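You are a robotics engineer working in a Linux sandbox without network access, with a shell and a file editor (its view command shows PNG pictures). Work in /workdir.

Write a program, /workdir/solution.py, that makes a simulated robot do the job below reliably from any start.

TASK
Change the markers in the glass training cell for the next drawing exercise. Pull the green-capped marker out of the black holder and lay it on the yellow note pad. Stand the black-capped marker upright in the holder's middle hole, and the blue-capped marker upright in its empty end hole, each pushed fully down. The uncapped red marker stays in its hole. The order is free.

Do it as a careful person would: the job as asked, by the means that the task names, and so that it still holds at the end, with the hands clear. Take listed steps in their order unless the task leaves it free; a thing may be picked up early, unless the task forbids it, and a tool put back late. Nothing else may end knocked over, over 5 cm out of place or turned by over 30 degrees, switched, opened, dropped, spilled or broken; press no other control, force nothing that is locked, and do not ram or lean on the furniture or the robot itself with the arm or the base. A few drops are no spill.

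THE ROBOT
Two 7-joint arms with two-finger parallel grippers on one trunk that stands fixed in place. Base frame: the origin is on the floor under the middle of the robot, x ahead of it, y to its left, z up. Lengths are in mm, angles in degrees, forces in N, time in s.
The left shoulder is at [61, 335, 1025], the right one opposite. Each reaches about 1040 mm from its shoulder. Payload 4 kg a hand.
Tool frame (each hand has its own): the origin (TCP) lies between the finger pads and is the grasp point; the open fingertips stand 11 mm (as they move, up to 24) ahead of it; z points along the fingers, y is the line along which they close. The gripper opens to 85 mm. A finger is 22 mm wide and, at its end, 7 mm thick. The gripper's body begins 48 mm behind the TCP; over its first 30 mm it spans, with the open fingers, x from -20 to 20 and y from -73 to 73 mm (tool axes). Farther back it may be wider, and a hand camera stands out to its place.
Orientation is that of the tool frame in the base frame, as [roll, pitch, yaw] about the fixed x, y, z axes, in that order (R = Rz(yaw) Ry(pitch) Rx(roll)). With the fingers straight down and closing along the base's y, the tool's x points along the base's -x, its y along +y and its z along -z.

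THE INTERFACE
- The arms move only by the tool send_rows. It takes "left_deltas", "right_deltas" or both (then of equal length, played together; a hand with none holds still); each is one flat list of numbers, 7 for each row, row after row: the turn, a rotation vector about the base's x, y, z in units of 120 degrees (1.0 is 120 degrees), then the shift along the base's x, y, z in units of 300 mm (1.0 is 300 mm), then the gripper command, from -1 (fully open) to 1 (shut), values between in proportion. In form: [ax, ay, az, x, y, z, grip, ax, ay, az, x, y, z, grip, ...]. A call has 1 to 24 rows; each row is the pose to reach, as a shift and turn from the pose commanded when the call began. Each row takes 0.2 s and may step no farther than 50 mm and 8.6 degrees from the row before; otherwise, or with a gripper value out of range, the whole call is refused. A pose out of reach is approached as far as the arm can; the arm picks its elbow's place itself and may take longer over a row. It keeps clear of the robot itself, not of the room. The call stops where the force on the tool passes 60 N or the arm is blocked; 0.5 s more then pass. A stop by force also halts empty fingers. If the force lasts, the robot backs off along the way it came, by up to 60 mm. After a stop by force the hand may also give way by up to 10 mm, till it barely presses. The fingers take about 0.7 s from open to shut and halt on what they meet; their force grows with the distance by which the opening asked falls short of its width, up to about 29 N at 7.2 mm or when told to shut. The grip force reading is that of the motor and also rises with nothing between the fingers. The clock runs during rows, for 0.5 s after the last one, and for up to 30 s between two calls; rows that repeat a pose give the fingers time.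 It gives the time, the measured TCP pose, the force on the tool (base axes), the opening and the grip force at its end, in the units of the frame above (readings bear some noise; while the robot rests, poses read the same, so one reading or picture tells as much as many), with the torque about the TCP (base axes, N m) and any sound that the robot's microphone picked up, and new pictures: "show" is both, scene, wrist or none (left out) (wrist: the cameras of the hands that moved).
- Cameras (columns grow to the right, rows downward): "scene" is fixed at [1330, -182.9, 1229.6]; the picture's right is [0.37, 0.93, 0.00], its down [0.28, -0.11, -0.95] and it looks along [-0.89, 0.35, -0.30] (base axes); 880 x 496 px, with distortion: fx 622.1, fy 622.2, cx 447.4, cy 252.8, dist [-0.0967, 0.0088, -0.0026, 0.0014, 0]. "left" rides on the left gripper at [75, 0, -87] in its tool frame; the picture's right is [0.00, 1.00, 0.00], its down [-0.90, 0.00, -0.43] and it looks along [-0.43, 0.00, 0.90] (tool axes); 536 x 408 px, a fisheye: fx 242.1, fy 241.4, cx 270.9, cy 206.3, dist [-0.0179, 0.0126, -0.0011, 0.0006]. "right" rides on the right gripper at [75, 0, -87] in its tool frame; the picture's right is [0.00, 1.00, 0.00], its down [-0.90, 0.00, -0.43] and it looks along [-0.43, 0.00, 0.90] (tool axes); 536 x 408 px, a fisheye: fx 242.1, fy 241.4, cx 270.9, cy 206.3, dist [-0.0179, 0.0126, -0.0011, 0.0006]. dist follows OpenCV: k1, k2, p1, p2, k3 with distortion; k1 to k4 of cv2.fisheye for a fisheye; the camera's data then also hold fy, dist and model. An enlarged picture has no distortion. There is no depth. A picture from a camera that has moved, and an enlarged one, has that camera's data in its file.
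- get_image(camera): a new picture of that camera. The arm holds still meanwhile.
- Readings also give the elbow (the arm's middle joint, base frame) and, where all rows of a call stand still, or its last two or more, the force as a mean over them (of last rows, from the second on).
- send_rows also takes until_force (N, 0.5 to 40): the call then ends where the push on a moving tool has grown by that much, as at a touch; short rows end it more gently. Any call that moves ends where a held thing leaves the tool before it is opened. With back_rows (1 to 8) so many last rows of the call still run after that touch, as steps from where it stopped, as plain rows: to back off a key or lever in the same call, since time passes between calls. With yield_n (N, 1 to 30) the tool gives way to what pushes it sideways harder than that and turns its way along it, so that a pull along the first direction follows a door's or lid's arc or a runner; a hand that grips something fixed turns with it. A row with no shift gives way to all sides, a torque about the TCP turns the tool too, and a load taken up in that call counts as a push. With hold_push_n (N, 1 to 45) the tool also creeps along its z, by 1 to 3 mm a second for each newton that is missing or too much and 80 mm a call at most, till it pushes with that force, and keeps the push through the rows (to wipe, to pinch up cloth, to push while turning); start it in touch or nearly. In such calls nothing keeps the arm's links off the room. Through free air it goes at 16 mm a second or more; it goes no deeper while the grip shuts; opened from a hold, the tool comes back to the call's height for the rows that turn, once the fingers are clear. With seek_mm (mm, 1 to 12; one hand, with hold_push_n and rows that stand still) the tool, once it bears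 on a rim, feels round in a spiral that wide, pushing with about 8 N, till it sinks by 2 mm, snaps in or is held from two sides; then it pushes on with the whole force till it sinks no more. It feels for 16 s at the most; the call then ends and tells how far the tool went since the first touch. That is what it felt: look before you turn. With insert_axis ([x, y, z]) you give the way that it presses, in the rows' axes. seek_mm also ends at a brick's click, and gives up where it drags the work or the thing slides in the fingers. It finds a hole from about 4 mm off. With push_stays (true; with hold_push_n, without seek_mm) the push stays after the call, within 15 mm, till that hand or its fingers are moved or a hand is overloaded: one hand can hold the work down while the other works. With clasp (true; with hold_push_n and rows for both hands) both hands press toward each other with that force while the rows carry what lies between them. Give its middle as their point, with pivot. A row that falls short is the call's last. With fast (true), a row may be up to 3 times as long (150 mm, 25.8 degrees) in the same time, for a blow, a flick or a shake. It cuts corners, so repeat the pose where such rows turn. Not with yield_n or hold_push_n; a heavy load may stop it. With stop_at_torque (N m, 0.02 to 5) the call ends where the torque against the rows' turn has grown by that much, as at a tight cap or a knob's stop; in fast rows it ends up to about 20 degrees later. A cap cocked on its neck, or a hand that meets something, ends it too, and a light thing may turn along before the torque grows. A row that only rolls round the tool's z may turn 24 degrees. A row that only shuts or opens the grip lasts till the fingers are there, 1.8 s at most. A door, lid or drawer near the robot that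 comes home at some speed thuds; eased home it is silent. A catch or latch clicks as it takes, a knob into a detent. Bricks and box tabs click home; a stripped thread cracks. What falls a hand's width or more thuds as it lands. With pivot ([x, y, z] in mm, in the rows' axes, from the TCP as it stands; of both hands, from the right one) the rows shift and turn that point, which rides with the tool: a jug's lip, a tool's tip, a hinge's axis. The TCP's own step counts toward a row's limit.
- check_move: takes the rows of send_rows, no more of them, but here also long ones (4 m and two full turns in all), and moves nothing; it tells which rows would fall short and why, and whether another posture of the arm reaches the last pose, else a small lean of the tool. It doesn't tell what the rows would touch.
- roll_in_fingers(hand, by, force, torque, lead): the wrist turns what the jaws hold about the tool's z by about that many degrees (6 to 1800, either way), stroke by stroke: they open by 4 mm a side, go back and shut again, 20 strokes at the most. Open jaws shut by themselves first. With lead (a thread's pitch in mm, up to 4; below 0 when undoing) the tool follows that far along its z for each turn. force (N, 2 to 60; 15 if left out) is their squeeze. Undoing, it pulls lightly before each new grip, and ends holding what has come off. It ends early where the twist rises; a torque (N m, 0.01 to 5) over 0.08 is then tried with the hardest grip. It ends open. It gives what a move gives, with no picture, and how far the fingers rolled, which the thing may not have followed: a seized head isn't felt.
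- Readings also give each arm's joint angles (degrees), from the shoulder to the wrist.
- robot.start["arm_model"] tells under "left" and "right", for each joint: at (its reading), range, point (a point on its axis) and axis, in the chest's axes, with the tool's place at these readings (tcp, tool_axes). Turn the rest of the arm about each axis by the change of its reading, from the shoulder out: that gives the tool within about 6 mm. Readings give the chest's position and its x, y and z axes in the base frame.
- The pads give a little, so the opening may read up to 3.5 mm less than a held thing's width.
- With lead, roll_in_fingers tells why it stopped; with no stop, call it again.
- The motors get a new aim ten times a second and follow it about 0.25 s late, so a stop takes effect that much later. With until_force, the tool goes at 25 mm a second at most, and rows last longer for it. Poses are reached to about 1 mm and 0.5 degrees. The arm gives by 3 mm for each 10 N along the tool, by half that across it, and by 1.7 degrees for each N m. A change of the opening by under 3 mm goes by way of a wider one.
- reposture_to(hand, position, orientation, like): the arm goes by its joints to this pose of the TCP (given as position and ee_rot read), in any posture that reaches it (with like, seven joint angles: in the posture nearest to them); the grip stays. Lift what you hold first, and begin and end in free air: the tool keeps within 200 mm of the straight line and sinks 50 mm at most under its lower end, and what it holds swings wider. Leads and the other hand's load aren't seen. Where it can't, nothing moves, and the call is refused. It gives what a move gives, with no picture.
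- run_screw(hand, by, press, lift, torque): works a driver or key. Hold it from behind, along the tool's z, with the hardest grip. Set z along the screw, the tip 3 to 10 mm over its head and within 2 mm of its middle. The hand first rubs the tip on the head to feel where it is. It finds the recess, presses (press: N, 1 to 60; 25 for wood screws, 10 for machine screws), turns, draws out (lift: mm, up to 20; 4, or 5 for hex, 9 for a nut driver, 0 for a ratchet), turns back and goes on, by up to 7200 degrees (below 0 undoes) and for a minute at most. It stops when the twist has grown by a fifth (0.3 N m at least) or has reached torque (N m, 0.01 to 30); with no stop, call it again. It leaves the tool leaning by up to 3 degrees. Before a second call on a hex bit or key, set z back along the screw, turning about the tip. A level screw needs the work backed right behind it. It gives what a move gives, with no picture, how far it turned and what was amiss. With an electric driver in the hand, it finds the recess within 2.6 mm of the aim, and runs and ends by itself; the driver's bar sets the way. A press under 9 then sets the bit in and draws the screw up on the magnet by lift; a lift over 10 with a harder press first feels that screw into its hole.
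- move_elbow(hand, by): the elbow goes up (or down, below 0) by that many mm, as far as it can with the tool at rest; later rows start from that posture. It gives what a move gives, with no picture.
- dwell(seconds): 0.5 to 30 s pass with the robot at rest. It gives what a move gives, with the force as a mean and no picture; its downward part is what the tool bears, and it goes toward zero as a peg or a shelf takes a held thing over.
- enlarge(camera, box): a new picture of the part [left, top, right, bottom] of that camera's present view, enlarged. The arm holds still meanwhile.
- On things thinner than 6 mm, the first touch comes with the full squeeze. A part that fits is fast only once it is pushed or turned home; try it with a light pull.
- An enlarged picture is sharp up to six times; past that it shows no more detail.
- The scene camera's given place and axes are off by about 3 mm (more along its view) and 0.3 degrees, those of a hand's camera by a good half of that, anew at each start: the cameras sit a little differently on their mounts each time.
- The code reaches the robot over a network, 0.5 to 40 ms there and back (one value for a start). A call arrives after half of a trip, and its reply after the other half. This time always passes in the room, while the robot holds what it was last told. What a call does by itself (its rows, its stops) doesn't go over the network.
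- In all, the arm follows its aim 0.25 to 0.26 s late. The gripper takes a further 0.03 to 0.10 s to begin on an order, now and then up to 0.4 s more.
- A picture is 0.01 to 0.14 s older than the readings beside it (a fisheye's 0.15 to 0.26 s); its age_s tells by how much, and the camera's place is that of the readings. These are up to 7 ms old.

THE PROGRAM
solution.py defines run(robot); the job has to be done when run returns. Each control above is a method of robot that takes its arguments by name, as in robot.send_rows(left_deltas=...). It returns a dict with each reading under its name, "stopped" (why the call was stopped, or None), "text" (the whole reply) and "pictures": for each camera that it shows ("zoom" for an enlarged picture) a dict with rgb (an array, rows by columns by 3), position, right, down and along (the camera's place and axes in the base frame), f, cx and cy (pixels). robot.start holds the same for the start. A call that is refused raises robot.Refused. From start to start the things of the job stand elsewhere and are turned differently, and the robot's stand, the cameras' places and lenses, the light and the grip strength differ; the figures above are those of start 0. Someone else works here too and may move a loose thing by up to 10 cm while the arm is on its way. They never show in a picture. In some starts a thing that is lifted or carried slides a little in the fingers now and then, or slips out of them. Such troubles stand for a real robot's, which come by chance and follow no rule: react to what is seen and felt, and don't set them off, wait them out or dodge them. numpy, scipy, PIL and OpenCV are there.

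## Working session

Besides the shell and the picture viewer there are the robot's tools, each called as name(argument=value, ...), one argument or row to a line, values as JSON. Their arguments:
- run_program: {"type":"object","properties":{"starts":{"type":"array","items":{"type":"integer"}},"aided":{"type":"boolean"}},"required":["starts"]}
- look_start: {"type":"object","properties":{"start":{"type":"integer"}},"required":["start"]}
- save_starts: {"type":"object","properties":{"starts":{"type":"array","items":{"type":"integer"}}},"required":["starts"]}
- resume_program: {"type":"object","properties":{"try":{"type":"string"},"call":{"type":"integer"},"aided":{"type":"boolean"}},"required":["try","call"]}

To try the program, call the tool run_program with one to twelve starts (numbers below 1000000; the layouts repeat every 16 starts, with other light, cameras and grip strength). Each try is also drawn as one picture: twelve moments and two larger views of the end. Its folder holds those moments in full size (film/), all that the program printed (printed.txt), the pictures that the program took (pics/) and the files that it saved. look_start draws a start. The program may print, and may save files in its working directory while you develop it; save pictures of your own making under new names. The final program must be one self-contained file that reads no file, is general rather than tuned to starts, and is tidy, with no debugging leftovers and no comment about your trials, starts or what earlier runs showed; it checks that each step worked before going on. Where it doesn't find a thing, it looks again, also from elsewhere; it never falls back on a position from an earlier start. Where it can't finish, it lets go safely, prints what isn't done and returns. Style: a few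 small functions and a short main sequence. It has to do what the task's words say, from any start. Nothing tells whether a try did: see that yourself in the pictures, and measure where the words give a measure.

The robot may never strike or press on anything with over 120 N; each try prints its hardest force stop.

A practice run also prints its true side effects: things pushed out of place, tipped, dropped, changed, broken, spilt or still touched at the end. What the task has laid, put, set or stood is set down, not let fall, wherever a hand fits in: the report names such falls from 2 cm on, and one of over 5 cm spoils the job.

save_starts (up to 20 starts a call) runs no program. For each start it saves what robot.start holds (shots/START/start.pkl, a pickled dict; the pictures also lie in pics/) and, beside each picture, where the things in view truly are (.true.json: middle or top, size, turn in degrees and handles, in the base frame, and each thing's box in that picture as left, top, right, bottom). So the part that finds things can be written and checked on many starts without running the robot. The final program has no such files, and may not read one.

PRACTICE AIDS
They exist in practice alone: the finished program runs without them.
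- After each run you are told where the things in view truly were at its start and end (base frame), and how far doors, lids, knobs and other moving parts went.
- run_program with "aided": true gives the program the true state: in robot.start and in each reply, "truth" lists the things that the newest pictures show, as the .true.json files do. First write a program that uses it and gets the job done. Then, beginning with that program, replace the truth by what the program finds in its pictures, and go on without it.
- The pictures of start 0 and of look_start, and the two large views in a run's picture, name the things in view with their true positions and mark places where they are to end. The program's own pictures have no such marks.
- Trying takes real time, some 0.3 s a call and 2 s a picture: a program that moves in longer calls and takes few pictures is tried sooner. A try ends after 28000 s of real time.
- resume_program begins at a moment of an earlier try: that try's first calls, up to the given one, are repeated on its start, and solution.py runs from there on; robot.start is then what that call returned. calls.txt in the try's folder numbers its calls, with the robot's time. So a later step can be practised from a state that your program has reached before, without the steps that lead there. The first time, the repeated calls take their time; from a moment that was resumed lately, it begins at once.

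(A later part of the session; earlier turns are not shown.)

run_program(
  starts=[2,3,4,5,6,7,8,9,11,12,13,26],
  aided=true,
)

```text
start 2: the program ran to its end; ended at 300 s after 161 calls; force stops 0; side effects: none; picture: runs/009_start2/film.png
truly, at the start (base frame, mm): green marker middle [689.0, 281.0, 943.0], turned -180.0 degrees; note pad middle [709.0, -132.0, 848.0], turned 129.0 degrees; black marker middle [622.0, 256.0, 851.0], turned 159.0 degrees; black marker holder second hole top [728.0, 282.0, 877.0], turned -179.0 degrees; blue marker middle [716.0, 122.0, 851.0], turned -90.0 degrees; black marker holder third hole top [689.0, 281.0, 877.0], turned -179.0 degrees; cell door middle [201.0, 401.0, 1227.0], turned to 105.0 degrees (shut 0.0, open 110.0); cell door handle middle [-65.0, 518.0, 1170.0], turned to 0.0 degrees (shut 0.0, open 90.0); marker cap middle [689.0, 281.0, 999.0], turned -180.0 degrees; marker cap middle [605.0, 202.0, 852.0], turned 159.0 degrees
truly, at the end (base frame, mm): green marker middle [710.0, -125.0, 857.0], turned -79.0 degrees; note pad middle [709.0, -132.0, 848.0], turned 129.0 degrees; black marker middle [726.0, 281.0, 943.0], turned -112.0 degrees; black marker holder second hole top [728.0, 282.0, 877.0], turned -179.0 degrees; blue marker middle [687.0, 280.0, 943.0], turned -114.0 degrees; black marker holder third hole top [689.0, 281.0, 877.0], turned -179.0 degrees; cell door middle [201.0, 401.0, 1227.0], turned to 105.0 degrees (shut 0.0, open 110.0); cell door handle middle [-65.0, 518.0, 1170.0], turned to 0.0 degrees (shut 0.0, open 90.0)
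truly, parts that move: cell door turns from 0 (shut) to 110 (open) degrees: 105 at the start, 105 to 105 on the way, 105 at the end; cell door handle turns from 0 (shut) to 90 (open) degrees: 0 at the start, 0 to 0 on the way, 0 at the end; toy car wheel turns from 0 (shut) to 360 (open) degrees: 0 at the start, 0 to 0 on the way, 0 at the end; toy car wheel turns from 0 (shut) to 360 (open) degrees: 0 at the start, 0 to 0 on the way, 0 at the end; toy car wheel turns from 0 (shut) to 360 (open) degrees: 0 at the start, 0 to 0 on the way, 0 at the end; toy car wheel turns from 0 (shut) to 360 (open) degrees: 0 at the start, 0 to 0 on the way, 0 at the end; controller main switch turns from 0 (shut) to 90 (open) degrees: 90 at the start, 90 to 90 on the way, 90 at the end
ote pad', [709.0, -132.0, 848.0]), ('black mar', [726.0, 281.0, 943.0]), ('blue mark', [688.0, 280.0, 1000.0]), ('black mar', [739.0, 282.0, 876.0])]
#143 t261 transfer/insert/move p[671.9 264.2 986.2] F[-0.7  0.3  0.6] w10.1 inhand [ 0.8 -0.1  1.   0.8 -0.   0.8] tail-hole [-2.  -2.5  8. ]  
#144 t265 transfer/insert/move p[671.3 264.9 969. ] F[-0.1 -0.1 -0.1] w10.1 inhand [ 1.  -0.3 -1.4  1.  -0.2  2.2] tail-hole [-0.8 -0.3 -9. ]  
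#145 t270 transfer/insert/move p[671.1 264.5 947.6] F[1.9 0.1 0.7] w10.1 inhand [ 1.4 -0.1 -1.7  1.3 -0.2  1.6] tail-hole [ -0.8  -0.3 -30. ] stopped in row 23 (left hand): the force on the tool changed by as much as was asked; the commanded pose now lies on the row's line, as far along as t 
#146 t272 transfer/insert/release/fingers p[671.1 264.5 947.6] F[ 0.7  1.2 -0.8] w32.1   
#147 t275 transfer/insert/release/move p[624.7 217.9 971. ] F[-0.3 -0.7  0.5] w32.1   
#148 t276 let_go/fingers p[624.8 218.2 970.8] F[0.5 0.7 0.7] w32.1   
#149 t279 let_go/move p[ 625.2  218.6 1041.1] F[0.3 0.3 0.7] w32.1   
#150 t281 survey/travel p[ 614.9  185.  1054.6] F[ 0.7  0.1 -1. ] w32.1   
#151 t283 survey/travel p[ 603.2  151.5 1068.4] F[-0.1  0.  -0.6] w32.1   
#152 t285 survey/travel p[ 593.   117.8 1081.6] F[-0.5 -0.6 -0.7] w32.1   
#153 t287 survey/travel p[ 581.4   83.2 1095.3] F[ 0.4 -0.2  0.1] w32.1   
#155 SHOT 20 survey/look [('green mar', [710.0, -125.0, 857.0]), ('note pad', [709.0, -132.0, 848.0]), ('black mar', [726.0, 281.0, 943.0]), ('blue mark', [687.0, 280.0, 943.0]), ('black mar', [739.0, 282.0, 876.0])]
     holder score 0.94 (array([737.4, 278.6, 845. ]), np.float64(-0.9))
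     pad score 0.69 (array([ 705.2, -127.2,  852. ]), np.float64(38.9))
     lying green score 0.77 [ 773.3 -110.5  857.8  635.4 -134.4  857.8] ERR [-1.8  3.9  1.9 -1.6  2.5 -0.6] 
     standing black score 0.71 [ 724.6  274.3  877.1  725.1  284.2 1016.7] ERR [-1.4 -6.7  0.1 -0.9  3.2 -0.3] 
     standing blue score 0.81 [ 686.6  277.7  877.   686.8  281.5 1017. ] ERR [-0.4 -2.3  0.  -0.2  1.5 -0. ] 
#156 t290 let_go/fingers p[ 581.5   83.2 1095. ] F[-0.1 -0.7  0.7] w32.1   
#157 t292 park/travel p[ 524.4  108.3 1107.2] F[ 0.8  0.1 -0.3] w32.1   
#158 t294 park/travel p[ 460.1  138.6 1119.8] F[ 0.5  0.6 -0.3] w32.1   
#159 t296 park/travel p[ 388.4  177.9 1130.8] F[-0.7  0.1 -0.2] w32.1   
#160 t298 park/travel p[ 306.7  226.8 1140. ] F[0.2 0.3 0.3] w32.1   
#161 t300 park/travel p[ 219.4  280.3 1149.9] F[0.  0.7 0.5] w32.1   
Done.
cpu 27.333826337

start 3: the program ran to its end; ended at 315 s after 187 calls; force stops 0; side effects: none; picture: runs/009_start3/film.png
truly, at the start (base frame, mm): green marker middle [739.0, 381.0, 943.0], turned 180.0 degrees; note pad middle [667.0, 35.0, 850.0], turned 75.0 degrees; black marker middle [672.0, 355.0, 851.0], turned 159.0 degrees; blue marker middle [766.0, 222.0, 851.0], turned -90.0 degrees; black marker holder third hole top [739.0, 381.0, 877.0], turned -179.0 degrees; cell door middle [251.0, 501.0, 1227.0], turned to 105.0 degrees (shut 0.0, open 110.0); marker cap middle [739.0, 381.0, 999.0], turned 180.0 degrees; marker cap middle [655.0, 302.0, 852.0], turned 159.0 degrees
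truly, at the end (base frame, mm): green marker middle [606.0, 45.0, 860.0], turned -130.0 degrees; note pad middle [667.0, 34.0, 850.0], turned 76.0 degrees; black marker middle [778.0, 380.0, 943.0], turned -132.0 degrees; black marker holder second hole top [778.0, 381.0, 877.0], turned -179.0 degrees; blue marker middle [740.0, 382.0, 943.0], turned -100.0 degrees; black marker holder third hole top [739.0, 381.0, 877.0], turned -179.0 degrees; cell door middle [251.0, 501.0, 1227.0], turned to 105.0 degrees (shut 0.0, open 110.0)
truly, parts that move: cell door turns from 0 (shut) to 110 (open) degrees: 105 at the start, 105 to 105 on the way, 105 at the end; toy car wheel turns from 0 (shut) to 360 (open) degrees: 0 at the start, 0 to 0 on the way, 0 at the end; controller main switch turns from 0 (shut) to 90 (open) degrees: 90 at the start, 90 to 90 on the way, 90 at the end; toy car wheel turns from 0 (shut) to 360 (open) degrees: 0 at the start, 0 to 0 on the way, 0 at the end; toy car wheel turns from 0 (shut) to 360 (open) degrees: 0 at the start, 0 to 0 on the way, 0 at the end; toy car wheel turns from 0 (shut) to 360 (open) degrees: 0 at the start, 0 to 0 on the way, 0 at the end
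.4   
#164 t283 let_go/move p[ 695.6  305.5 1043. ] F[-0.1  0.4 -0.5] w32.4   
#165 t285 survey/travel p[ 682.   280.9 1053. ] F[ 1.1 -0.3 -0.6] w32.4   
#166 t287 survey/travel p[ 668.   257.9 1063.8] F[0.1 0.1 0. ] w32.4   
#167 t288 survey/travel p[ 654.8  234.8 1074.8] F[ 0.  -0.3  1.1] w32.4   
#168 t290 survey/travel p[ 640.1  211.7 1085.1] F[-0.6  0.2 -0.5] w32.4   
#169 t292 survey/travel p[ 626.4  188.4 1095.5] F[ 0.2  0.5 -0.9] w32.4   
#171 SHOT 24 survey/look [('green mar', [606.0, 45.0, 860.0]), ('note pad', [667.0, 34.0, 850.0]), ('black mar', [778.0, 380.0, 943.0]), ('blue mark', [740.0, 382.0, 943.0]), ('black mar', [789.0, 382.0, 876.0])]
     holder score 0.99 (array([789.6, 381.6, 845. ]), np.float64(3.4))
     pad score 0.75 (array([607. ,  46.6, 852. ]), np.float64(167.1))
     lying green score 0.29 None  
     standing black score 0.82 [ 777.3  377.3  877.   780.7  383.5 1016.9] ERR [-0.7 -2.7  0.   2.7  3.5 -0.1] 
     standing blue score 0.85 [ 739.7  377.1  877.1  742.7  385.8 1016.8] ERR [-0.3 -4.9  0.1  2.7  3.8 -0.2] 
#172 t296 survey/travel p[ 643.1  242.3 1105.9] F[ 0.2 -0.1 -0.3] w32.4   
#173 t297 survey/travel p[ 659.2  297.7 1115.3] F[-0.3 -0.9 -0.5] w32.4   
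#175 SHOT 25 survey/look [('green mar', [606.0, 45.0, 860.0]), ('note pad', [667.0, 34.0, 850.0]), ('black mar', [778.0, 380.0, 943.0]), ('blue mark', [740.0, 382.0, 943.0]), ('black mar', [789.0, 382.0, 876.0])]
     lying green score 0.17 None  
#176 t299 survey/travel p[ 635.4  240.5 1118.4] F[1.1 0.2 0.1] w32.4   
#177 t300 survey/travel p[ 611.2  182.9 1120.4] F[ 0.8 -0.3 -0.5] w32.4   
#178 t302 survey/travel p[ 587.2  127.2 1123. ] F[-0.8 -0.4  0.3] w32.4   
#179 t302 survey/travel p[ 562.9   69.6 1124.8] F[ 0.2 -0.3 -0.2] w32.4   
#181 SHOT 26 survey/look [('green mar', [606.0, 45.0, 860.0]), ('note pad', [667.0, 34.0, 850.0]), ('black mar', [778.0, 380.0, 943.0]), ('blue mark', [740.0, 382.0, 943.0])]
     lying green score 0.85 [657.2  -0.1 857.8 553.2  93.6 857.8] ERR [ 2.2 -0.9 -1.1  2.  -1.  -3.6] 
#182 t305 let_go/fingers p[ 563.3   70.1 1124.6] F[ 0.3 -0.5  0. ] w32.4   
#183 t307 park/travel p[ 494.5   95.9 1129.5] F[-0.3 -0.2  1. ] w32.4   
#184 t309 park/travel p[ 426.1  121.1 1134.6] F[-1.5 -0.4  0. ] w32.4   
#185 t311 park/travel p[ 357.1  147.6 1139.5] F[-0.3  0.3 -0.4] w32.4   
#186 t313 park/travel p[ 287.8  174.1 1144.7] F[ 0.3  0.6 -0.6] w32.4   
#187 t315 park/travel p[ 219.8  200.2 1150.2] F[-0.1  0.7 -0.2] w32.4   
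Done.
cpu 31.987785584

start 4: the program ran to its end; ended at 226 s after 125 calls; force stops 0; side effects: none; picture: runs/009_start4/film.png
truly, at the start (base frame, mm): green marker middle [739.0, 331.0, 943.0], turned 180.0 degrees; note pad middle [624.0, -21.0, 850.0], turned 19.0 degrees; black marker middle [672.0, 305.0, 851.0], turned 159.0 degrees; black marker holder second hole top [778.0, 331.0, 877.0], turned -179.0 degrees; blue marker middle [766.0, 172.0, 851.0], turned -90.0 degrees; black marker holder third hole top [739.0, 331.0, 877.0], turned -179.0 degrees; cell door middle [251.0, 451.0, 1227.0], turned to 105.0 degrees (shut 0.0, open 110.0); marker cap middle [739.0, 331.0, 999.0], turned 180.0 degrees; marker cap middle [655.0, 252.0, 852.0], turned 159.0 degrees
truly, at the end (base frame, mm): green marker middle [631.0, -25.0, 859.0], turned -146.0 degrees; note pad middle [623.0, -22.0, 850.0], turned 19.0 degrees; black marker middle [779.0, 333.0, 943.0], turned -117.0 degrees; black marker holder second hole top [778.0, 331.0, 877.0], turned -179.0 degrees; blue marker middle [634.0, 188.0, 851.0], turned -33.0 degrees; black marker holder third hole top [739.0, 331.0, 877.0], turned -179.0 degrees; cell door middle [251.0, 451.0, 1227.0], turned to 105.0 degrees (shut 0.0, open 110.0)
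truly, parts that move: cell door turns from 0 (shut) to 110 (open) degrees: 105 at the start, 105 to 105 on the way, 105 at the end; toy car wheel turns from 0 (shut) to 360 (open) degrees: 0 at the start, 0 to 0 on the way, 0 at the end; toy car wheel turns from 0 (shut) to 360 (open) degrees: 0 at the start, 0 to 0 on the way, 0 at the end; toy car wheel turns from 0 (shut) to 360 (open) degrees: 0 at the start, 0 to 0 on the way, 0 at the end; toy car wheel turns from 0 (shut) to 360 (open) degrees: 0 at the start, 0 to 0 on the way, 0 at the end; cell door handle turns from 0 (shut) to 90 (open) degrees: 0 at the start, 0 to 0 on the way, 0 at the end
urvey/travel p[ 626.5  133.5 1095.3] F[ 0.3  0.  -0.1] w32.1   
#114 SHOT 16 survey/look [('green mar', [631.0, -25.0, 859.0]), ('note pad', [623.0, -22.0, 850.0]), ('black mar', [779.0, 333.0, 943.0]), ('blue mark', [634.0, 188.0, 851.0]), ('black mar', [789.0, 332.0, 876.0])]
     holder score 0.94 (array([790.2, 326.8, 845. ]), np.float64(0.1))
     pad score 0.91 (array([624.3, -21.6, 852. ]), np.float64(108.0))
     lying green score 0.79 [670.6 -79.8 857.8 591.6  35.8 857.8] ERR [ 3.3  0.3 -0.1  1.3 -1.  -2.6] 
     standing black score 0.67 [ 777.   324.3  877.1  783.7  335.7 1016.5] ERR [-2.  -8.7  0.1  4.7  2.7 -0.5] 
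     lying blue score 0.85 [602.  130.6 850.8 674.9 250.1 850.8] ERR [ 2.1 -0.9  0.9  2.7 -1.2 -1.6] 
     leans [  37.5   30.8   25.4   23.4   27.8   32.4 4147.  5175.3]
     leans [4335.2 3489.5 1075.7   23.6    9.7    4.6    7.9   11.4]
TAKE blue lean 20
Trying again: no clear way for the arm
#115 t208 let_go/fingers p[ 626.5  133.5 1095.3] F[ 0.5 -0.3 -0.1] w32.1   
#116 t209 survey/travel p[ 626.5  133.5 1095.3] F[ 0.   0.6 -0.3] w32.1   
#117 t209 survey/travel p[ 626.5  133.5 1095.3] F[ 0.7 -0.2 -1. ] w32.1   
#119 SHOT 17 survey/look [('green mar', [631.0, -25.0, 859.0]), ('note pad', [623.0, -22.0, 850.0]), ('black mar', [779.0, 333.0, 943.0]), ('blue mark', [634.0, 188.0, 851.0]), ('black mar', [789.0, 332.0, 876.0])]
     holder score 0.93 (array([790.4, 327.7, 845. ]), np.float64(-0.5))
     pad score 0.83 (array([623.9, -24.6, 852. ]), np.float64(106.8))
     lying green score 0.79 [670.6 -79.8 857.8 591.6  35.7 857.8] ERR [ 3.3  0.3 -0.1  1.3 -1.  -2.6] 
     standing black score 0.67 [ 777.3  325.6  877.1  783.5  335.  1016.6] ERR [-1.7 -7.4  0.1  4.5  2.  -0.4] 
     lying blue score 0.85 [602.1 130.6 850.8 675.  250.1 850.8] ERR [ 2.2 -0.9  0.9  2.7 -1.2 -1.6] 
     leans [  37.5   30.9   25.5   22.7   27.8   32.3 4146.9 5344.2]
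     leans [4965.2 2336.1 1083.3   24.7   18.5    4.8    8.1   11.5]
TAKE blue lean 20
Trying again: no clear way for the arm
#120 t215 let_go/fingers p[ 626.5  133.5 1095.3] F[ 0.1  0.4 -1.2] w32.1   
#121 t217 park/travel p[ 563.6  146.2 1128.7] F[-0.3  0.   1.1] w32.1   
#122 t219 park/travel p[ 494.6  159.  1152.2] F[-0.2  0.6 -0.5] w32.1   
#123 t221 park/travel p[ 412.7  172.3 1163.5] F[-0.2 -0.6  0.2] w32.1   
#124 t223 park/travel p[ 319.8  186.  1160.2] F[-1.3 -0.3  0.3] w32.1   
#125 t226 park/travel p[ 220.   200.  1149.9] F[ 0.8 -0.3  0.6] w32.1   
Not done: blue
cpu 35.656776741

start 5: the program ran to its end; ended at 481 s after 287 calls; force stops 0; side effects: none; picture: runs/009_start5/film.png
truly, at the start (base frame, mm): green marker middle [739.0, 331.0, 943.0], turned 180.0 degrees; note pad middle [648.0, -39.0, 850.0], turned 56.0 degrees; black marker middle [672.0, 305.0, 851.0], turned 159.0 degrees; black marker holder second hole top [778.0, 331.0, 877.0], turned -179.0 degrees; blue marker middle [766.0, 172.0, 851.0], turned -90.0 degrees; black marker holder third hole top [739.0, 331.0, 877.0], turned -179.0 degrees; cell door middle [251.0, 451.0, 1227.0], turned to 105.0 degrees (shut 0.0, open 110.0)
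truly, at the end (base frame, mm): green marker middle [656.0, -40.0, 859.0], turned -139.0 degrees; note pad middle [647.0, -40.0, 850.0], turned 56.0 degrees; black marker middle [776.0, 333.0, 943.0], turned -71.0 degrees; blue marker middle [738.0, 332.0, 943.0], turned 166.0 degrees; black marker holder third hole top [739.0, 331.0, 877.0], turned -179.0 degrees; cell door middle [251.0, 451.0, 1227.0], turned to 105.0 degrees (shut 0.0, open 110.0)
truly, parts that move: cell door turns from 0 (shut) to 110 (open) degrees: 105 at the start, 105 to 105 on the way, 105 at the end; toy car wheel turns from 0 (shut) to 360 (open) degrees: 0 at the start, 0 to 0 on the way, 0 at the end; controller main switch turns from 0 (shut) to 90 (open) degrees: 90 at the start, 90 to 90 on the way, 90 at the end; toy car wheel turns from 0 (shut) to 360 (open) degrees: 0 at the start, 0 to 0 on the way, 0 at the end; toy car wheel turns from 0 (shut) to 360 (open) degrees: 0 at the start, 0 to 0 on the way, 0 at the end; toy car wheel turns from 0 (shut) to 360 (open) degrees: 0 at the start, 0 to 0 on the way, 0 at the end
0.2 -0.9] w10.5 inhand [ 1.2 -0.3 -2.5  1.1  0.5  1.5] tail-hole [0.2 3.7 8. ]  
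#268 t444 transfer/insert/move p[726.4 315.  978.2] F[0.9 0.1 0.3] w10.5 inhand [ 0.9  0.   0.4  0.9 -0.   0.9] tail-hole [-1.   1.5  0. ] stopped in row 12 (left hand): the force on the tool changed by as much as was asked; the commanded pose now lies on the row's line, as far along as t 
#269 t445 transfer/insert/move p[726.4 313.9 985.3] F[-0.6 -1.  -0.1] w10.5 inhand [ 0.8 -0.9 -0.3  0.8  1.2  1.5] tail-hole [0.2 0.5 7. ]  
#271 SHOT 44 transfer/insert/measure_held/look [('green mar', [656.0, -40.0, 859.0]), ('note pad', [647.0, -40.0, 850.0]), ('black mar', [776.0, 333.0, 943.0]), ('blue mark', [738.0, 332.0, 980.0]), ('black mar', [789.0, 332.0, 876.0])]
#272 SHOT 45 transfer/insert/measure_held [('green mar', [656.0, -40.0, 859.0]), ('note pad', [647.0, -40.0, 850.0]), ('black mar', [776.0, 333.0, 943.0]), ('blue mark', [738.0, 332.0, 980.0]), ('black mar', [789.0, 332.0, 876.0])]
#273 t447 transfer/insert/move p[725.2 311.7 985.5] F[-0.6  0.8  0.3] w10.5 inhand [ 0.4  0.6 -0.4  0.4 -0.2  1.2] tail-hole [-2.  -0.3  7. ]  
#274 t451 transfer/insert/move p[724.8 312.1 968. ] F[-0.2 -0.3 -0.3] w10.5 inhand [ 0.9 -1.7  0.   0.9  1.1  0.9] tail-hole [ -0.8  -1.5 -10. ]  
#275 t456 transfer/insert/move p[725.7 312.5 948.2] F[1.2 0.3 0.1] w10.5 inhand [ 0.7 -0.8 -1.5  0.7  0.6  1.4] tail-hole [  0.2   0.7 -30. ] stopped in row 22 (left hand): the force on the tool changed by as much as was asked; the commanded pose now lies on the row's line, as far along as t 
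#276 t458 transfer/insert/release/fingers p[725.5 312.6 947.9] F[-0.6 -0.3  0.5] w31.9   
#277 t460 transfer/insert/release/move p[688.7 256.4 970.6] F[ 0.5 -0.4 -0.1] w31.9   
#278 t461 let_go/fingers p[688.9 256.7 970.7] F[1.1 0.9 0.4] w31.9   
#279 t464 let_go/move p[ 688.4  257.  1042. ] F[ 0.3  0.  -0.5] w31.9   
#280 t467 park/travel p[ 629.9  250.1 1054.8] F[ 0.4  0.7 -0.4] w31.9   
#281 t469 park/travel p[ 571.5  242.3 1069.4] F[ 0.5  0.4 -0.3] w31.9   
#282 t471 park/travel p[ 512.4  236.6 1082.3] F[-0.2  0.4 -0.5] w31.9   
#283 t473 park/travel p[ 454.5  229.  1096. ] F[ 0.2  0.5 -0.8] w31.9   
#284 t475 park/travel p[ 395.6  222.3 1110. ] F[0.8 0.  1.2] w31.9   
#285 t477 park/travel p[ 337.1  214.4 1122.3] F[ 0.1 -0.3 -0.7] w31.9   
#286 t479 park/travel p[ 278.   207.2 1136.5] F[-0.2 -0.1  0.1] w31.9   
#287 t481 park/travel p[ 220.1  200.4 1150.6] F[-0.6 -0.2  0.1] w31.9   
Not done: blue
cpu 51.567531257

start 6: the program ran to its end; ended at 282 s after 151 calls; force stops 0; side effects: none; picture: runs/009_start6/film.png
truly, at the start (base frame, mm): green marker middle [739.0, 281.0, 943.0], turned 180.0 degrees; note pad middle [655.0, -132.0, 850.0], turned -121.0 degrees; black marker middle [672.0, 255.0, 851.0], turned 159.0 degrees; black marker holder second hole top [778.0, 281.0, 877.0], turned -179.0 degrees; blue marker middle [766.0, 122.0, 851.0], turned -90.0 degrees; black marker holder third hole top [739.0, 281.0, 877.0], turned -179.0 degrees; cell door middle [251.0, 401.0, 1227.0], turned to 105.0 degrees (shut 0.0, open 110.0); marker cap middle [655.0, 202.0, 852.0], turned 159.0 degrees; cell door handle middle [-15.0, 518.0, 1170.0], turned to 0.0 degrees (shut 0.0, open 90.0)
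truly, at the end (base frame, mm): green marker middle [657.0, -140.0, 859.0], turned -151.0 degrees; note pad middle [655.0, -132.0, 850.0], turned -121.0 degrees; black marker middle [779.0, 280.0, 943.0], turned -112.0 degrees; black marker holder second hole top [778.0, 281.0, 877.0], turned -179.0 degrees; blue marker middle [739.0, 279.0, 943.0], turned -107.0 degrees; black marker holder third hole top [739.0, 281.0, 877.0], turned -179.0 degrees; cell door middle [251.0, 401.0, 1227.0], turned to 105.0 degrees (shut 0.0, open 110.0); cell door handle middle [-15.0, 518.0, 1170.0], turned to 0.0 degrees (shut 0.0, open 90.0)
truly, parts that move: cell door turns from 0 (shut) to 110 (open) degrees: 105 at the start, 105 to 105 on the way, 105 at the end; cell door handle turns from 0 (shut) to 90 (open) degrees: 0 at the start, 0 to 0 on the way, 0 at the end; toy car wheel turns from 0 (shut) to 360 (open) degrees: 0 at the start, 0 to 0 on the way, 0 at the end; toy car wheel turns from 0 (shut) to 360 (open) degrees: 0 at the start, 0 to 0 on the way, 0 at the end; toy car wheel turns from 0 (shut) to 360 (open) degrees: 0 at the start, 0 to 0 on the way, 0 at the end; controller main switch turns from 0 (shut) to 90 (open) degrees: 90 at the start, 90 to 90 on the way, 90 at the end; toy car wheel turns from 0 (shut) to 360 (open) degrees: 0 at the start, 0 to 0 on the way, 0 at the end
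ue mark', [739.0, 278.0, 999.0]), ('black mar', [789.0, 282.0, 876.0])]
#132 t240 transfer/insert/move p[725.1 262.4 986.6] F[ 0.3 -0.2 -0.3] w10.4 inhand [ 0.5  1.3 -0.7  0.5 -0.6  1.7] tail-hole [-0.  -1.3  8. ]  
#133 t245 transfer/insert/move p[724.6 262.1 969.1] F[-0.2 -0.2 -1. ] w9.9 inhand [-0.  -1.1 -0.4 -0.   0.4  1.7] tail-hole [  1.1  -3.5 -10. ]  
#134 t250 transfer/insert/move p[724.5 262.4 948.6] F[0.4 0.3 0.3] w9.9 inhand [ 0.3 -1.2  0.3  0.3 -0.1  1.4] tail-hole [  1.1  -3.5 -30. ] stopped in row 23 (left hand): the force on the tool changed by as much as was asked; the commanded pose now lies on the row's line, as far along as t 
#135 t252 transfer/insert/release/fingers p[724.9 262.2 948.5] F[ 0.3 -0.5  0.1] w32.2   
#136 t254 transfer/insert/release/move p[680.7 211.6 971.7] F[-0.4  0.   0. ] w32.2   
#137 t255 let_go/fingers p[680.8 212.1 971.7] F[-0.1 -0.6 -0.1] w32.2   
#138 t258 let_go/move p[ 681.5  211.6 1042. ] F[0.8 0.2 0.4] w32.2   
#139 t260 survey/travel p[ 669.5  180.8 1055.5] F[ 0.7 -0.8 -0.2] w32.2   
#140 t262 survey/travel p[ 657.   149.8 1069.4] F[ 0.5 -0.2  0.4] w32.2   
#141 t264 survey/travel p[ 644.   119.5 1081.8] F[-0.9  0.6 -0.8] w32.2   
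#142 t266 survey/travel p[ 631.3   88.8 1094.9] F[ 0.4 -0.5  0.1] w32.2   
#144 SHOT 20 survey/look [('green mar', [657.0, -140.0, 859.0]), ('note pad', [655.0, -132.0, 850.0]), ('black mar', [779.0, 280.0, 943.0]), ('blue mark', [739.0, 279.0, 943.0]), ('black mar', [789.0, 282.0, 876.0])]
     holder score 0.93 (array([787.6, 280.5, 845. ]), np.float64(-2.2))
     pad score 0.77 (array([ 655.5, -137.3,  852. ]), np.float64(146.8))
     lying green score 0.75 [ 691.6 -200.6  857.8  622.   -79.1  857.8] ERR [ 3.6 -2.3 -0.1 -0.3 -4.5 -2.6] 
     standing black score 0.78 [ 776.   279.8  877.   780.5  282.  1016.9] ERR [-3.  -0.2  0.   1.5  2.  -0.1] 
     standing blue score 0.83 [ 738.4  280.5  877.   739.6  281.7 1017. ] ERR [-0.6  2.7 -0.   0.6  1.4  0. ] 
#145 t270 let_go/fingers p[ 631.2   88.7 1094.8] F[-0.4  0.3  0.8] w32.2   
#146 t272 park/travel p[ 562.8  107.  1104.9] F[ 0.4 -0.3  0.3] w32.2   
#147 t274 park/travel p[ 494.6  125.9 1113.4] F[0.2 0.4 0. ] w32.2   
#148 t276 park/travel p[ 425.5  144.3 1123. ] F[0.3 0.6 0.6] w32.2   
#149 t278 park/travel p[ 356.5  163.3 1132.5] F[ 0.  -0.5  0.2] w32.2   
#150 t280 park/travel p[ 288.3  181.6 1140.6] F[ 0.3 -0.1 -1. ] w32.2   
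#151 t282 park/travel p[ 220.1  199.9 1149.9] F[ 0.3 -0.2 -0.4] w32.2   
Done.
cpu 28.486090169

start 7: the program ran to its end; ended at 395 s after 260 calls; force stops 0; side effects: none; picture: runs/009_start7/film.png
truly, at the start (base frame, mm): green marker middle [689.0, 281.0, 943.0], turned -180.0 degrees; note pad middle [598.0, -81.0, 850.0], turned 118.0 degrees; black marker middle [622.0, 256.0, 851.0], turned 159.0 degrees; black marker holder second hole top [728.0, 282.0, 877.0], turned -179.0 degrees; blue marker middle [716.0, 122.0, 851.0], turned -90.0 degrees; black marker holder third hole top [689.0, 281.0, 877.0], turned -179.0 degrees; cell door middle [201.0, 401.0, 1227.0], turned to 105.0 degrees (shut 0.0, open 110.0); cell door handle middle [-65.0, 518.0, 1170.0], turned to 0.0 degrees (shut 0.0, open 90.0); marker cap middle [689.0, 281.0, 999.0], turned -180.0 degrees
truly, at the end (base frame, mm): green marker middle [601.0, -80.0, 859.0], turned -77.0 degrees; note pad middle [598.0, -80.0, 850.0], turned 118.0 degrees; black marker middle [726.0, 281.0, 943.0], turned -114.0 degrees; black marker holder second hole top [727.0, 282.0, 877.0], turned -179.0 degrees; blue marker middle [687.0, 283.0, 943.0], turned -119.0 degrees; black marker holder third hole top [689.0, 281.0, 877.0], turned -179.0 degrees; cell door middle [201.0, 401.0, 1227.0], turned to 105.0 degrees (shut 0.0, open 110.0); cell door handle middle [-65.0, 518.0, 1170.0], turned to 0.0 degrees (shut 0.0, open 90.0); marker cap middle [546.0, -92.0, 861.0], turned -77.0 degrees
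truly, parts that move: cell door turns from 0 (shut) to 110 (open) degrees: 105 at the start, 105 to 105 on the way, 105 at the end; cell door handle turns from 0 (shut) to 90 (open) degrees: 0 at the start, 0 to 0 on the way, 0 at the end; toy car wheel turns from 0 (shut) to 360 (open) degrees: 0 at the start, 0 to 0 on the way, 0 at the end; toy car wheel turns from 0 (shut) to 360 (open) degrees: 0 at the start, 0 to 0 on the way, 0 at the end; toy car wheel turns from 0 (shut) to 360 (open) degrees: 0 at the start, 0 to 0 on the way, 0 at the end; controller main switch turns from 0 (shut) to 90 (open) degrees: 90 at the start, 90 to 90 on the way, 90 at the end; toy car wheel turns from 0 (shut) to 360 (open) degrees: 0 at the start, 0 to 0 on the way, 0 at the end
.0, 850.0]), ('black mar', [726.0, 281.0, 943.0]), ('blue mark', [687.0, 283.0, 943.0]), ('black mar', [739.0, 282.0, 876.0])]
     holder score 0.92 (array([739.3, 281.8, 845. ]), np.float64(-1.8))
     pad score 0.55 (array([598.7, -78. , 852. ]), np.float64(30.3))
     lying green score 0.77 [665.8 -61.9 857.8 529.8 -94.8 857.8] ERR [ 0.4  4.   1.1  1.   0.9 -3.9] 
     lying black score 0.52 None  
     standing blue score 0.82 [ 689.1  281.9  877.   689.5  286.6 1016.9] ERR [ 2.1 -1.1  0.   2.5  3.6 -0.1] 
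#239 t367 survey/travel p[ 598.1  143.6 1105. ] F[ 0.   0.5 -0.5] w32.7   
#240 t368 survey/travel p[ 615.   197.6 1115.9] F[ 0.4  0.7 -0.5] w32.7   
#242 SHOT 47 survey/look [('green mar', [601.0, -80.0, 859.0]), ('note pad', [598.0, -80.0, 850.0]), ('black mar', [726.0, 281.0, 943.0]), ('blue mark', [687.0, 283.0, 943.0]), ('black mar', [739.0, 282.0, 876.0])]
     lying black score 0.46 None  
#243 t372 survey/travel p[ 590.5  140.1 1117.3] F[ 0.6 -0.4  0.3] w32.7   
#244 t373 survey/travel p[ 566.7   83.3 1120.5] F[-0.2 -0.7  0.9] w32.7   
#245 t374 survey/travel p[ 542.    26.4 1122.7] F[ 0.1 -0.8 -0.4] w32.7   
#246 t375 survey/travel p[ 518.   -29.8 1124.8] F[-0.9  0.  -0.9] w32.7   
#248 SHOT 48 survey/look [('green mar', [601.0, -80.0, 859.0]), ('note pad', [598.0, -80.0, 850.0]), ('black mar', [726.0, 281.0, 943.0]), ('blue mark', [687.0, 283.0, 943.0])]
     lying black score 0.46 None  
#249 t379 survey/travel p[ 562.7    8.7 1101.5] F[0.1 0.5 0.1] w32.7   
#250 t380 survey/travel p[ 607.2   48.2 1078. ] F[0.3 0.3 0. ] w32.7   
#251 t381 survey/travel p[ 652.1   86.4 1056. ] F[ 0.1 -0.4  0.4] w32.7   
#253 SHOT 49 survey/look [('green mar', [601.0, -80.0, 859.0]), ('note pad', [598.0, -80.0, 850.0]), ('black mar', [726.0, 281.0, 943.0]), ('blue mark', [687.0, 283.0, 943.0]), ('black mar', [739.0, 282.0, 876.0])]
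     standing black score 0.70 [ 728.4  282.3  877.   727.4  282.7 1017. ] ERR [ 2.4  1.3  0.   1.4  1.7 -0. ] 
#254 t384 let_go/fingers p[ 651.8   86.3 1055.6] F[0.7 0.8 1.1] w32.7   
#255 t386 park/travel p[ 579.7  104.9 1071.8] F[0.7 0.2 1.1] w32.7   
#256 t388 park/travel p[ 508.2  123.6 1087.3] F[ 0.5 -0.7  0.3] w32.7   
#257 t390 park/travel p[ 435.6  143.7 1103.2] F[ 0.3 -0.4  0.3] w32.7   
#258 t392 park/travel p[ 364.1  161.9 1118.5] F[1.3 0.2 0.8] w32.7   
#259 t393 park/travel p[ 292.   180.9 1134.7] F[-0.4  0.6  0.1] w32.7   
#260 t395 park/travel p[ 220.   199.8 1150.3] F[0.2 0.6 0. ] w32.7   
Done.
cpu 39.755319853

start 8: the program ran to its end; ended at 315 s after 194 calls; force stops 0; side effects: none; picture: runs/009_start8/film.png
truly, at the start (base frame, mm): green marker middle [739.0, 281.0, 943.0], turned 180.0 degrees; note pad middle [783.0, -95.0, 848.0], turned -171.0 degrees; black marker middle [672.0, 255.0, 851.0], turned 159.0 degrees; black marker holder second hole top [778.0, 281.0, 877.0], turned -179.0 degrees; blue marker middle [766.0, 122.0, 851.0], turned -90.0 degrees; black marker holder third hole top [739.0, 281.0, 877.0], turned -179.0 degrees; cell door middle [251.0, 401.0, 1227.0], turned to 105.0 degrees (shut 0.0, open 110.0)
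truly, at the end (base frame, mm): green marker middle [787.0, -92.0, 857.0], turned -142.0 degrees; note pad middle [786.0, -93.0, 848.0], turned -171.0 degrees; black marker middle [777.0, 282.0, 943.0], turned -115.0 degrees; black marker holder second hole top [778.0, 281.0, 877.0], turned -179.0 degrees; blue marker middle [739.0, 282.0, 943.0], turned -114.0 degrees; black marker holder third hole top [739.0, 281.0, 877.0], turned -179.0 degrees; cell door middle [251.0, 401.0, 1227.0], turned to 105.0 degrees (shut 0.0, open 110.0)
truly, parts that move: cell door turns from 0 (shut) to 110 (open) degrees: 105 at the start, 105 to 105 on the way, 105 at the end; toy car wheel turns from 0 (shut) to 360 (open) degrees: 0 at the start, 0 to 0 on the way, 0 at the end; toy car wheel turns from 0 (shut) to 360 (open) degrees: 0 at the start, 0 to 0 on the way, 0 at the end; toy car wheel turns from 0 (shut) to 360 (open) degrees: 0 at the start, 0 to 0 on the way, 0 at the end; toy car wheel turns from 0 (shut) to 360 (open) degrees: 0 at the start, 0 to 0 on the way, 0 at the end
7 -0.8 -0.2  1.1] tail-hole [ -1.    0.5 -11. ]  
#174 t281 transfer/insert/move p[722.8 266.6 949.5] F[-0.1  0.3  1.6] w10.1 inhand [-0.6  0.9  0.8 -0.6  0.3  0.1] tail-hole [ -1.    0.5 -30. ] stopped in row 22 (left hand): the force on the tool changed by as much as was asked; the commanded pose now lies on the row's line, as far along as t 
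#175 t283 transfer/insert/release/fingers p[722.8 266.6 949.5] F[-0.3 -0.5 -0.2] w32.5   
#176 t285 transfer/insert/release/move p[674.3 221.3 972.4] F[-0.2  0.  -0.4] w31.8   
#177 t286 let_go/fingers p[674.5 221.6 972. ] F[-0.2  1.1 -0.5] w31.8   
#178 t289 let_go/move p[ 675.3  221.1 1043.2] F[ 1.   0.  -0.4] w32.6   
#179 t291 survey/travel p[ 663.   187.7 1056.6] F[ 0.   0.6 -0.2] w31.7   
#180 t293 survey/travel p[ 651.   154.2 1069.4] F[0.  0.4 0.6] w31.7   
#181 t295 survey/travel p[ 639.3  121.8 1081.8] F[ 0.2 -0.3 -0.8] w31.7   
#182 t297 survey/travel p[ 626.5   89.  1095.4] F[ 0.3 -0.6 -0.4] w31.7   
#184 SHOT 28 survey/look [('green mar', [787.0, -92.0, 857.0]), ('note pad', [786.0, -93.0, 848.0]), ('black mar', [777.0, 282.0, 943.0]), ('blue mark', [739.0, 282.0, 943.0]), ('black mar', [789.0, 282.0, 876.0])]
     holder score 0.95 (array([788.6, 278.6, 845. ]), np.float64(-1.0))
     pad score 0.21 None
     lying green score 0.83 [ 829.5 -144.9  850.8  744.6  -33.6  850.8] ERR [ 2.8 -0.2 -5.1  2.2 -0.6 -7.6] 
     standing black score 0.79 [ 773.6  277.4  877.   778.7  283.6 1016.8] ERR [-3.4 -4.6  0.   1.7  1.6 -0.2] 
     standing blue score 0.83 [ 738.1  277.8  877.   740.   284.6 1016.9] ERR [-0.9 -4.2  0.   1.   2.6 -0.1] 
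#185 t301 survey/travel p[ 642.7  142.6 1104.9] F[ 0.  -0.4  0.9] w31.7   
#186 t302 survey/travel p[ 659.9  198.1 1114.9] F[-0.2  0.4 -0.8] w31.7   
#188 SHOT 29 survey/look [('green mar', [787.0, -92.0, 857.0]), ('note pad', [786.0, -93.0, 848.0]), ('black mar', [777.0, 282.0, 943.0]), ('blue mark', [739.0, 282.0, 943.0]), ('black mar', [789.0, 282.0, 876.0])]
     pad score 0.44 (array([781.3, -87. , 852. ]), np.float64(98.9))
#189 t305 let_go/fingers p[ 659.9  197.5 1114.8] F[0.4 0.9 0.1] w31.7   
#190 t307 park/travel p[ 571.6  198.4 1121.9] F[-0.4 -0.3  0.3] w31.7   
#191 t309 park/travel p[ 483.9  199.4 1129. ] F[0.5 0.3 0.7] w31.7   
#192 t311 park/travel p[ 395.1  198.6 1136.4] F[-0.7  0.5  0.2] w31.7   
#193 t313 park/travel p[ 307.5  199.5 1143.1] F[ 0.8  0.3 -0.2] w31.7   
#194 t315 park/travel p[ 219.9  200.2 1150.2] F[0.3 0.5 0.9] w31.7   
Done.
cpu 30.775533987

start 9: the program ran to its end; ended at 312 s after 179 calls; force stops 0; side effects: none; picture: runs/009_start9/film.png
truly, at the start (base frame, mm): green marker middle [739.0, 281.0, 943.0], turned 180.0 degrees; note pad middle [632.0, -90.0, 850.0], turned 103.0 degrees; black marker middle [672.0, 255.0, 851.0], turned 159.0 degrees; black marker holder second hole top [778.0, 281.0, 877.0], turned -179.0 degrees; blue marker middle [766.0, 122.0, 851.0], turned -90.0 degrees; black marker holder third hole top [739.0, 281.0, 877.0], turned -179.0 degrees; cell door middle [251.0, 401.0, 1227.0], turned to 105.0 degrees (shut 0.0, open 110.0)
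truly, at the end (base frame, mm): green marker middle [637.0, -87.0, 859.0], turned -74.0 degrees; note pad middle [632.0, -90.0, 850.0], turned 103.0 degrees; black marker middle [778.0, 282.0, 943.0], turned -112.0 degrees; black marker holder second hole top [778.0, 281.0, 877.0], turned -179.0 degrees; blue marker middle [738.0, 282.0, 943.0], turned -102.0 degrees; black marker holder third hole top [739.0, 281.0, 877.0], turned -179.0 degrees; cell door middle [251.0, 401.0, 1227.0], turned to 105.0 degrees (shut 0.0, open 110.0)
truly, parts that move: cell door turns from 0 (shut) to 110 (open) degrees: 105 at the start, 105 to 105 on the way, 105 at the end; toy car wheel turns from 0 (shut) to 360 (open) degrees: 0 at the start, 0 to 0 on the way, 0 at the end; toy car wheel turns from 0 (shut) to 360 (open) degrees: 0 at the start, 0 to 0 on the way, 0 at the end; toy car wheel turns from 0 (shut) to 360 (open) degrees: 0 at the start, 0 to 0 on the way, 0 at the end; controller main switch turns from 0 (shut) to 90 (open) degrees: 90 at the start, 90 to 90 on the way, 90 at the end; toy car wheel turns from 0 (shut) to 360 (open) degrees: 0 at the start, 0 to 0 on the way, 0 at the end
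('blue mark', [736.0, 281.0, 998.0]), ('black mar', [789.0, 282.0, 876.0])]
#160 t272 transfer/insert/move p[725.7 263.5 985.2] F[ 0.3 -0.3  0.1] w10.3 inhand [-0.3 -1.1 -1.  -0.3  0.4  2. ] tail-hole [-0.8  1.7  6. ]  
#161 t276 transfer/insert/move p[725.9 262.9 968.9] F[-0.3 -0.2 -0.6] w10.3 inhand [ 0.  -1.6  0.5  0.   1.   1.3] tail-hole [ -0.8  -0.5 -10. ]  
#162 t281 transfer/insert/move p[725.9 263.2 948.9] F[-0.3 -0.1  1. ] w10.3 inhand [-0.1 -1.7  1.1 -0.1  0.7  1.2] tail-hole [ -0.8  -0.5 -30. ] stopped in row 22 (left hand): the force on the tool changed by as much as was asked; the commanded pose now lies on the row's line, as far along as t 
#163 t282 transfer/insert/release/fingers p[725.9 263.4 948.7] F[-0.5  0.1  0.6] w32.0   
#164 t284 transfer/insert/release/move p[692.2 206.4 970.9] F[ 0.3  1.2 -0.2] w32.0   
#165 t286 let_go/fingers p[692.2 206.5 970.8] F[0.1 0.5 0.3] w32.0   
#166 t289 let_go/move p[ 692.8  206.5 1041.4] F[1.  0.  0.5] w32.0   
#167 t291 survey/travel p[ 676.6  173.3 1054.1] F[-0.4 -0.1  0. ] w32.0   
#168 t293 survey/travel p[ 660.1  141.9 1068.8] F[-0.3  0.5 -0.1] w32.0   
#169 t295 survey/travel p[ 643.   110.5 1082. ] F[-0.2 -1.1  1.1] w32.0   
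#170 t297 survey/travel p[ 626.1   78.3 1095.1] F[-0.7  0.4 -0.6] w32.0   
#172 SHOT 28 survey/look [('green mar', [637.0, -87.0, 859.0]), ('note pad', [632.0, -90.0, 850.0]), ('black mar', [778.0, 282.0, 943.0]), ('blue mark', [738.0, 282.0, 943.0]), ('black mar', [789.0, 282.0, 876.0])]
     holder score 0.96 (array([790. , 281.7, 845. ]), np.float64(-0.3))
     pad score 0.65 (array([629.6, -87.7, 852. ]), np.float64(12.1))
     lying green score 0.73 [ 701.8  -65.2  857.8  567.6 -105.2  857.8] ERR [ 0.9  5.3  1.1  2.2  0.4 -3.9] 
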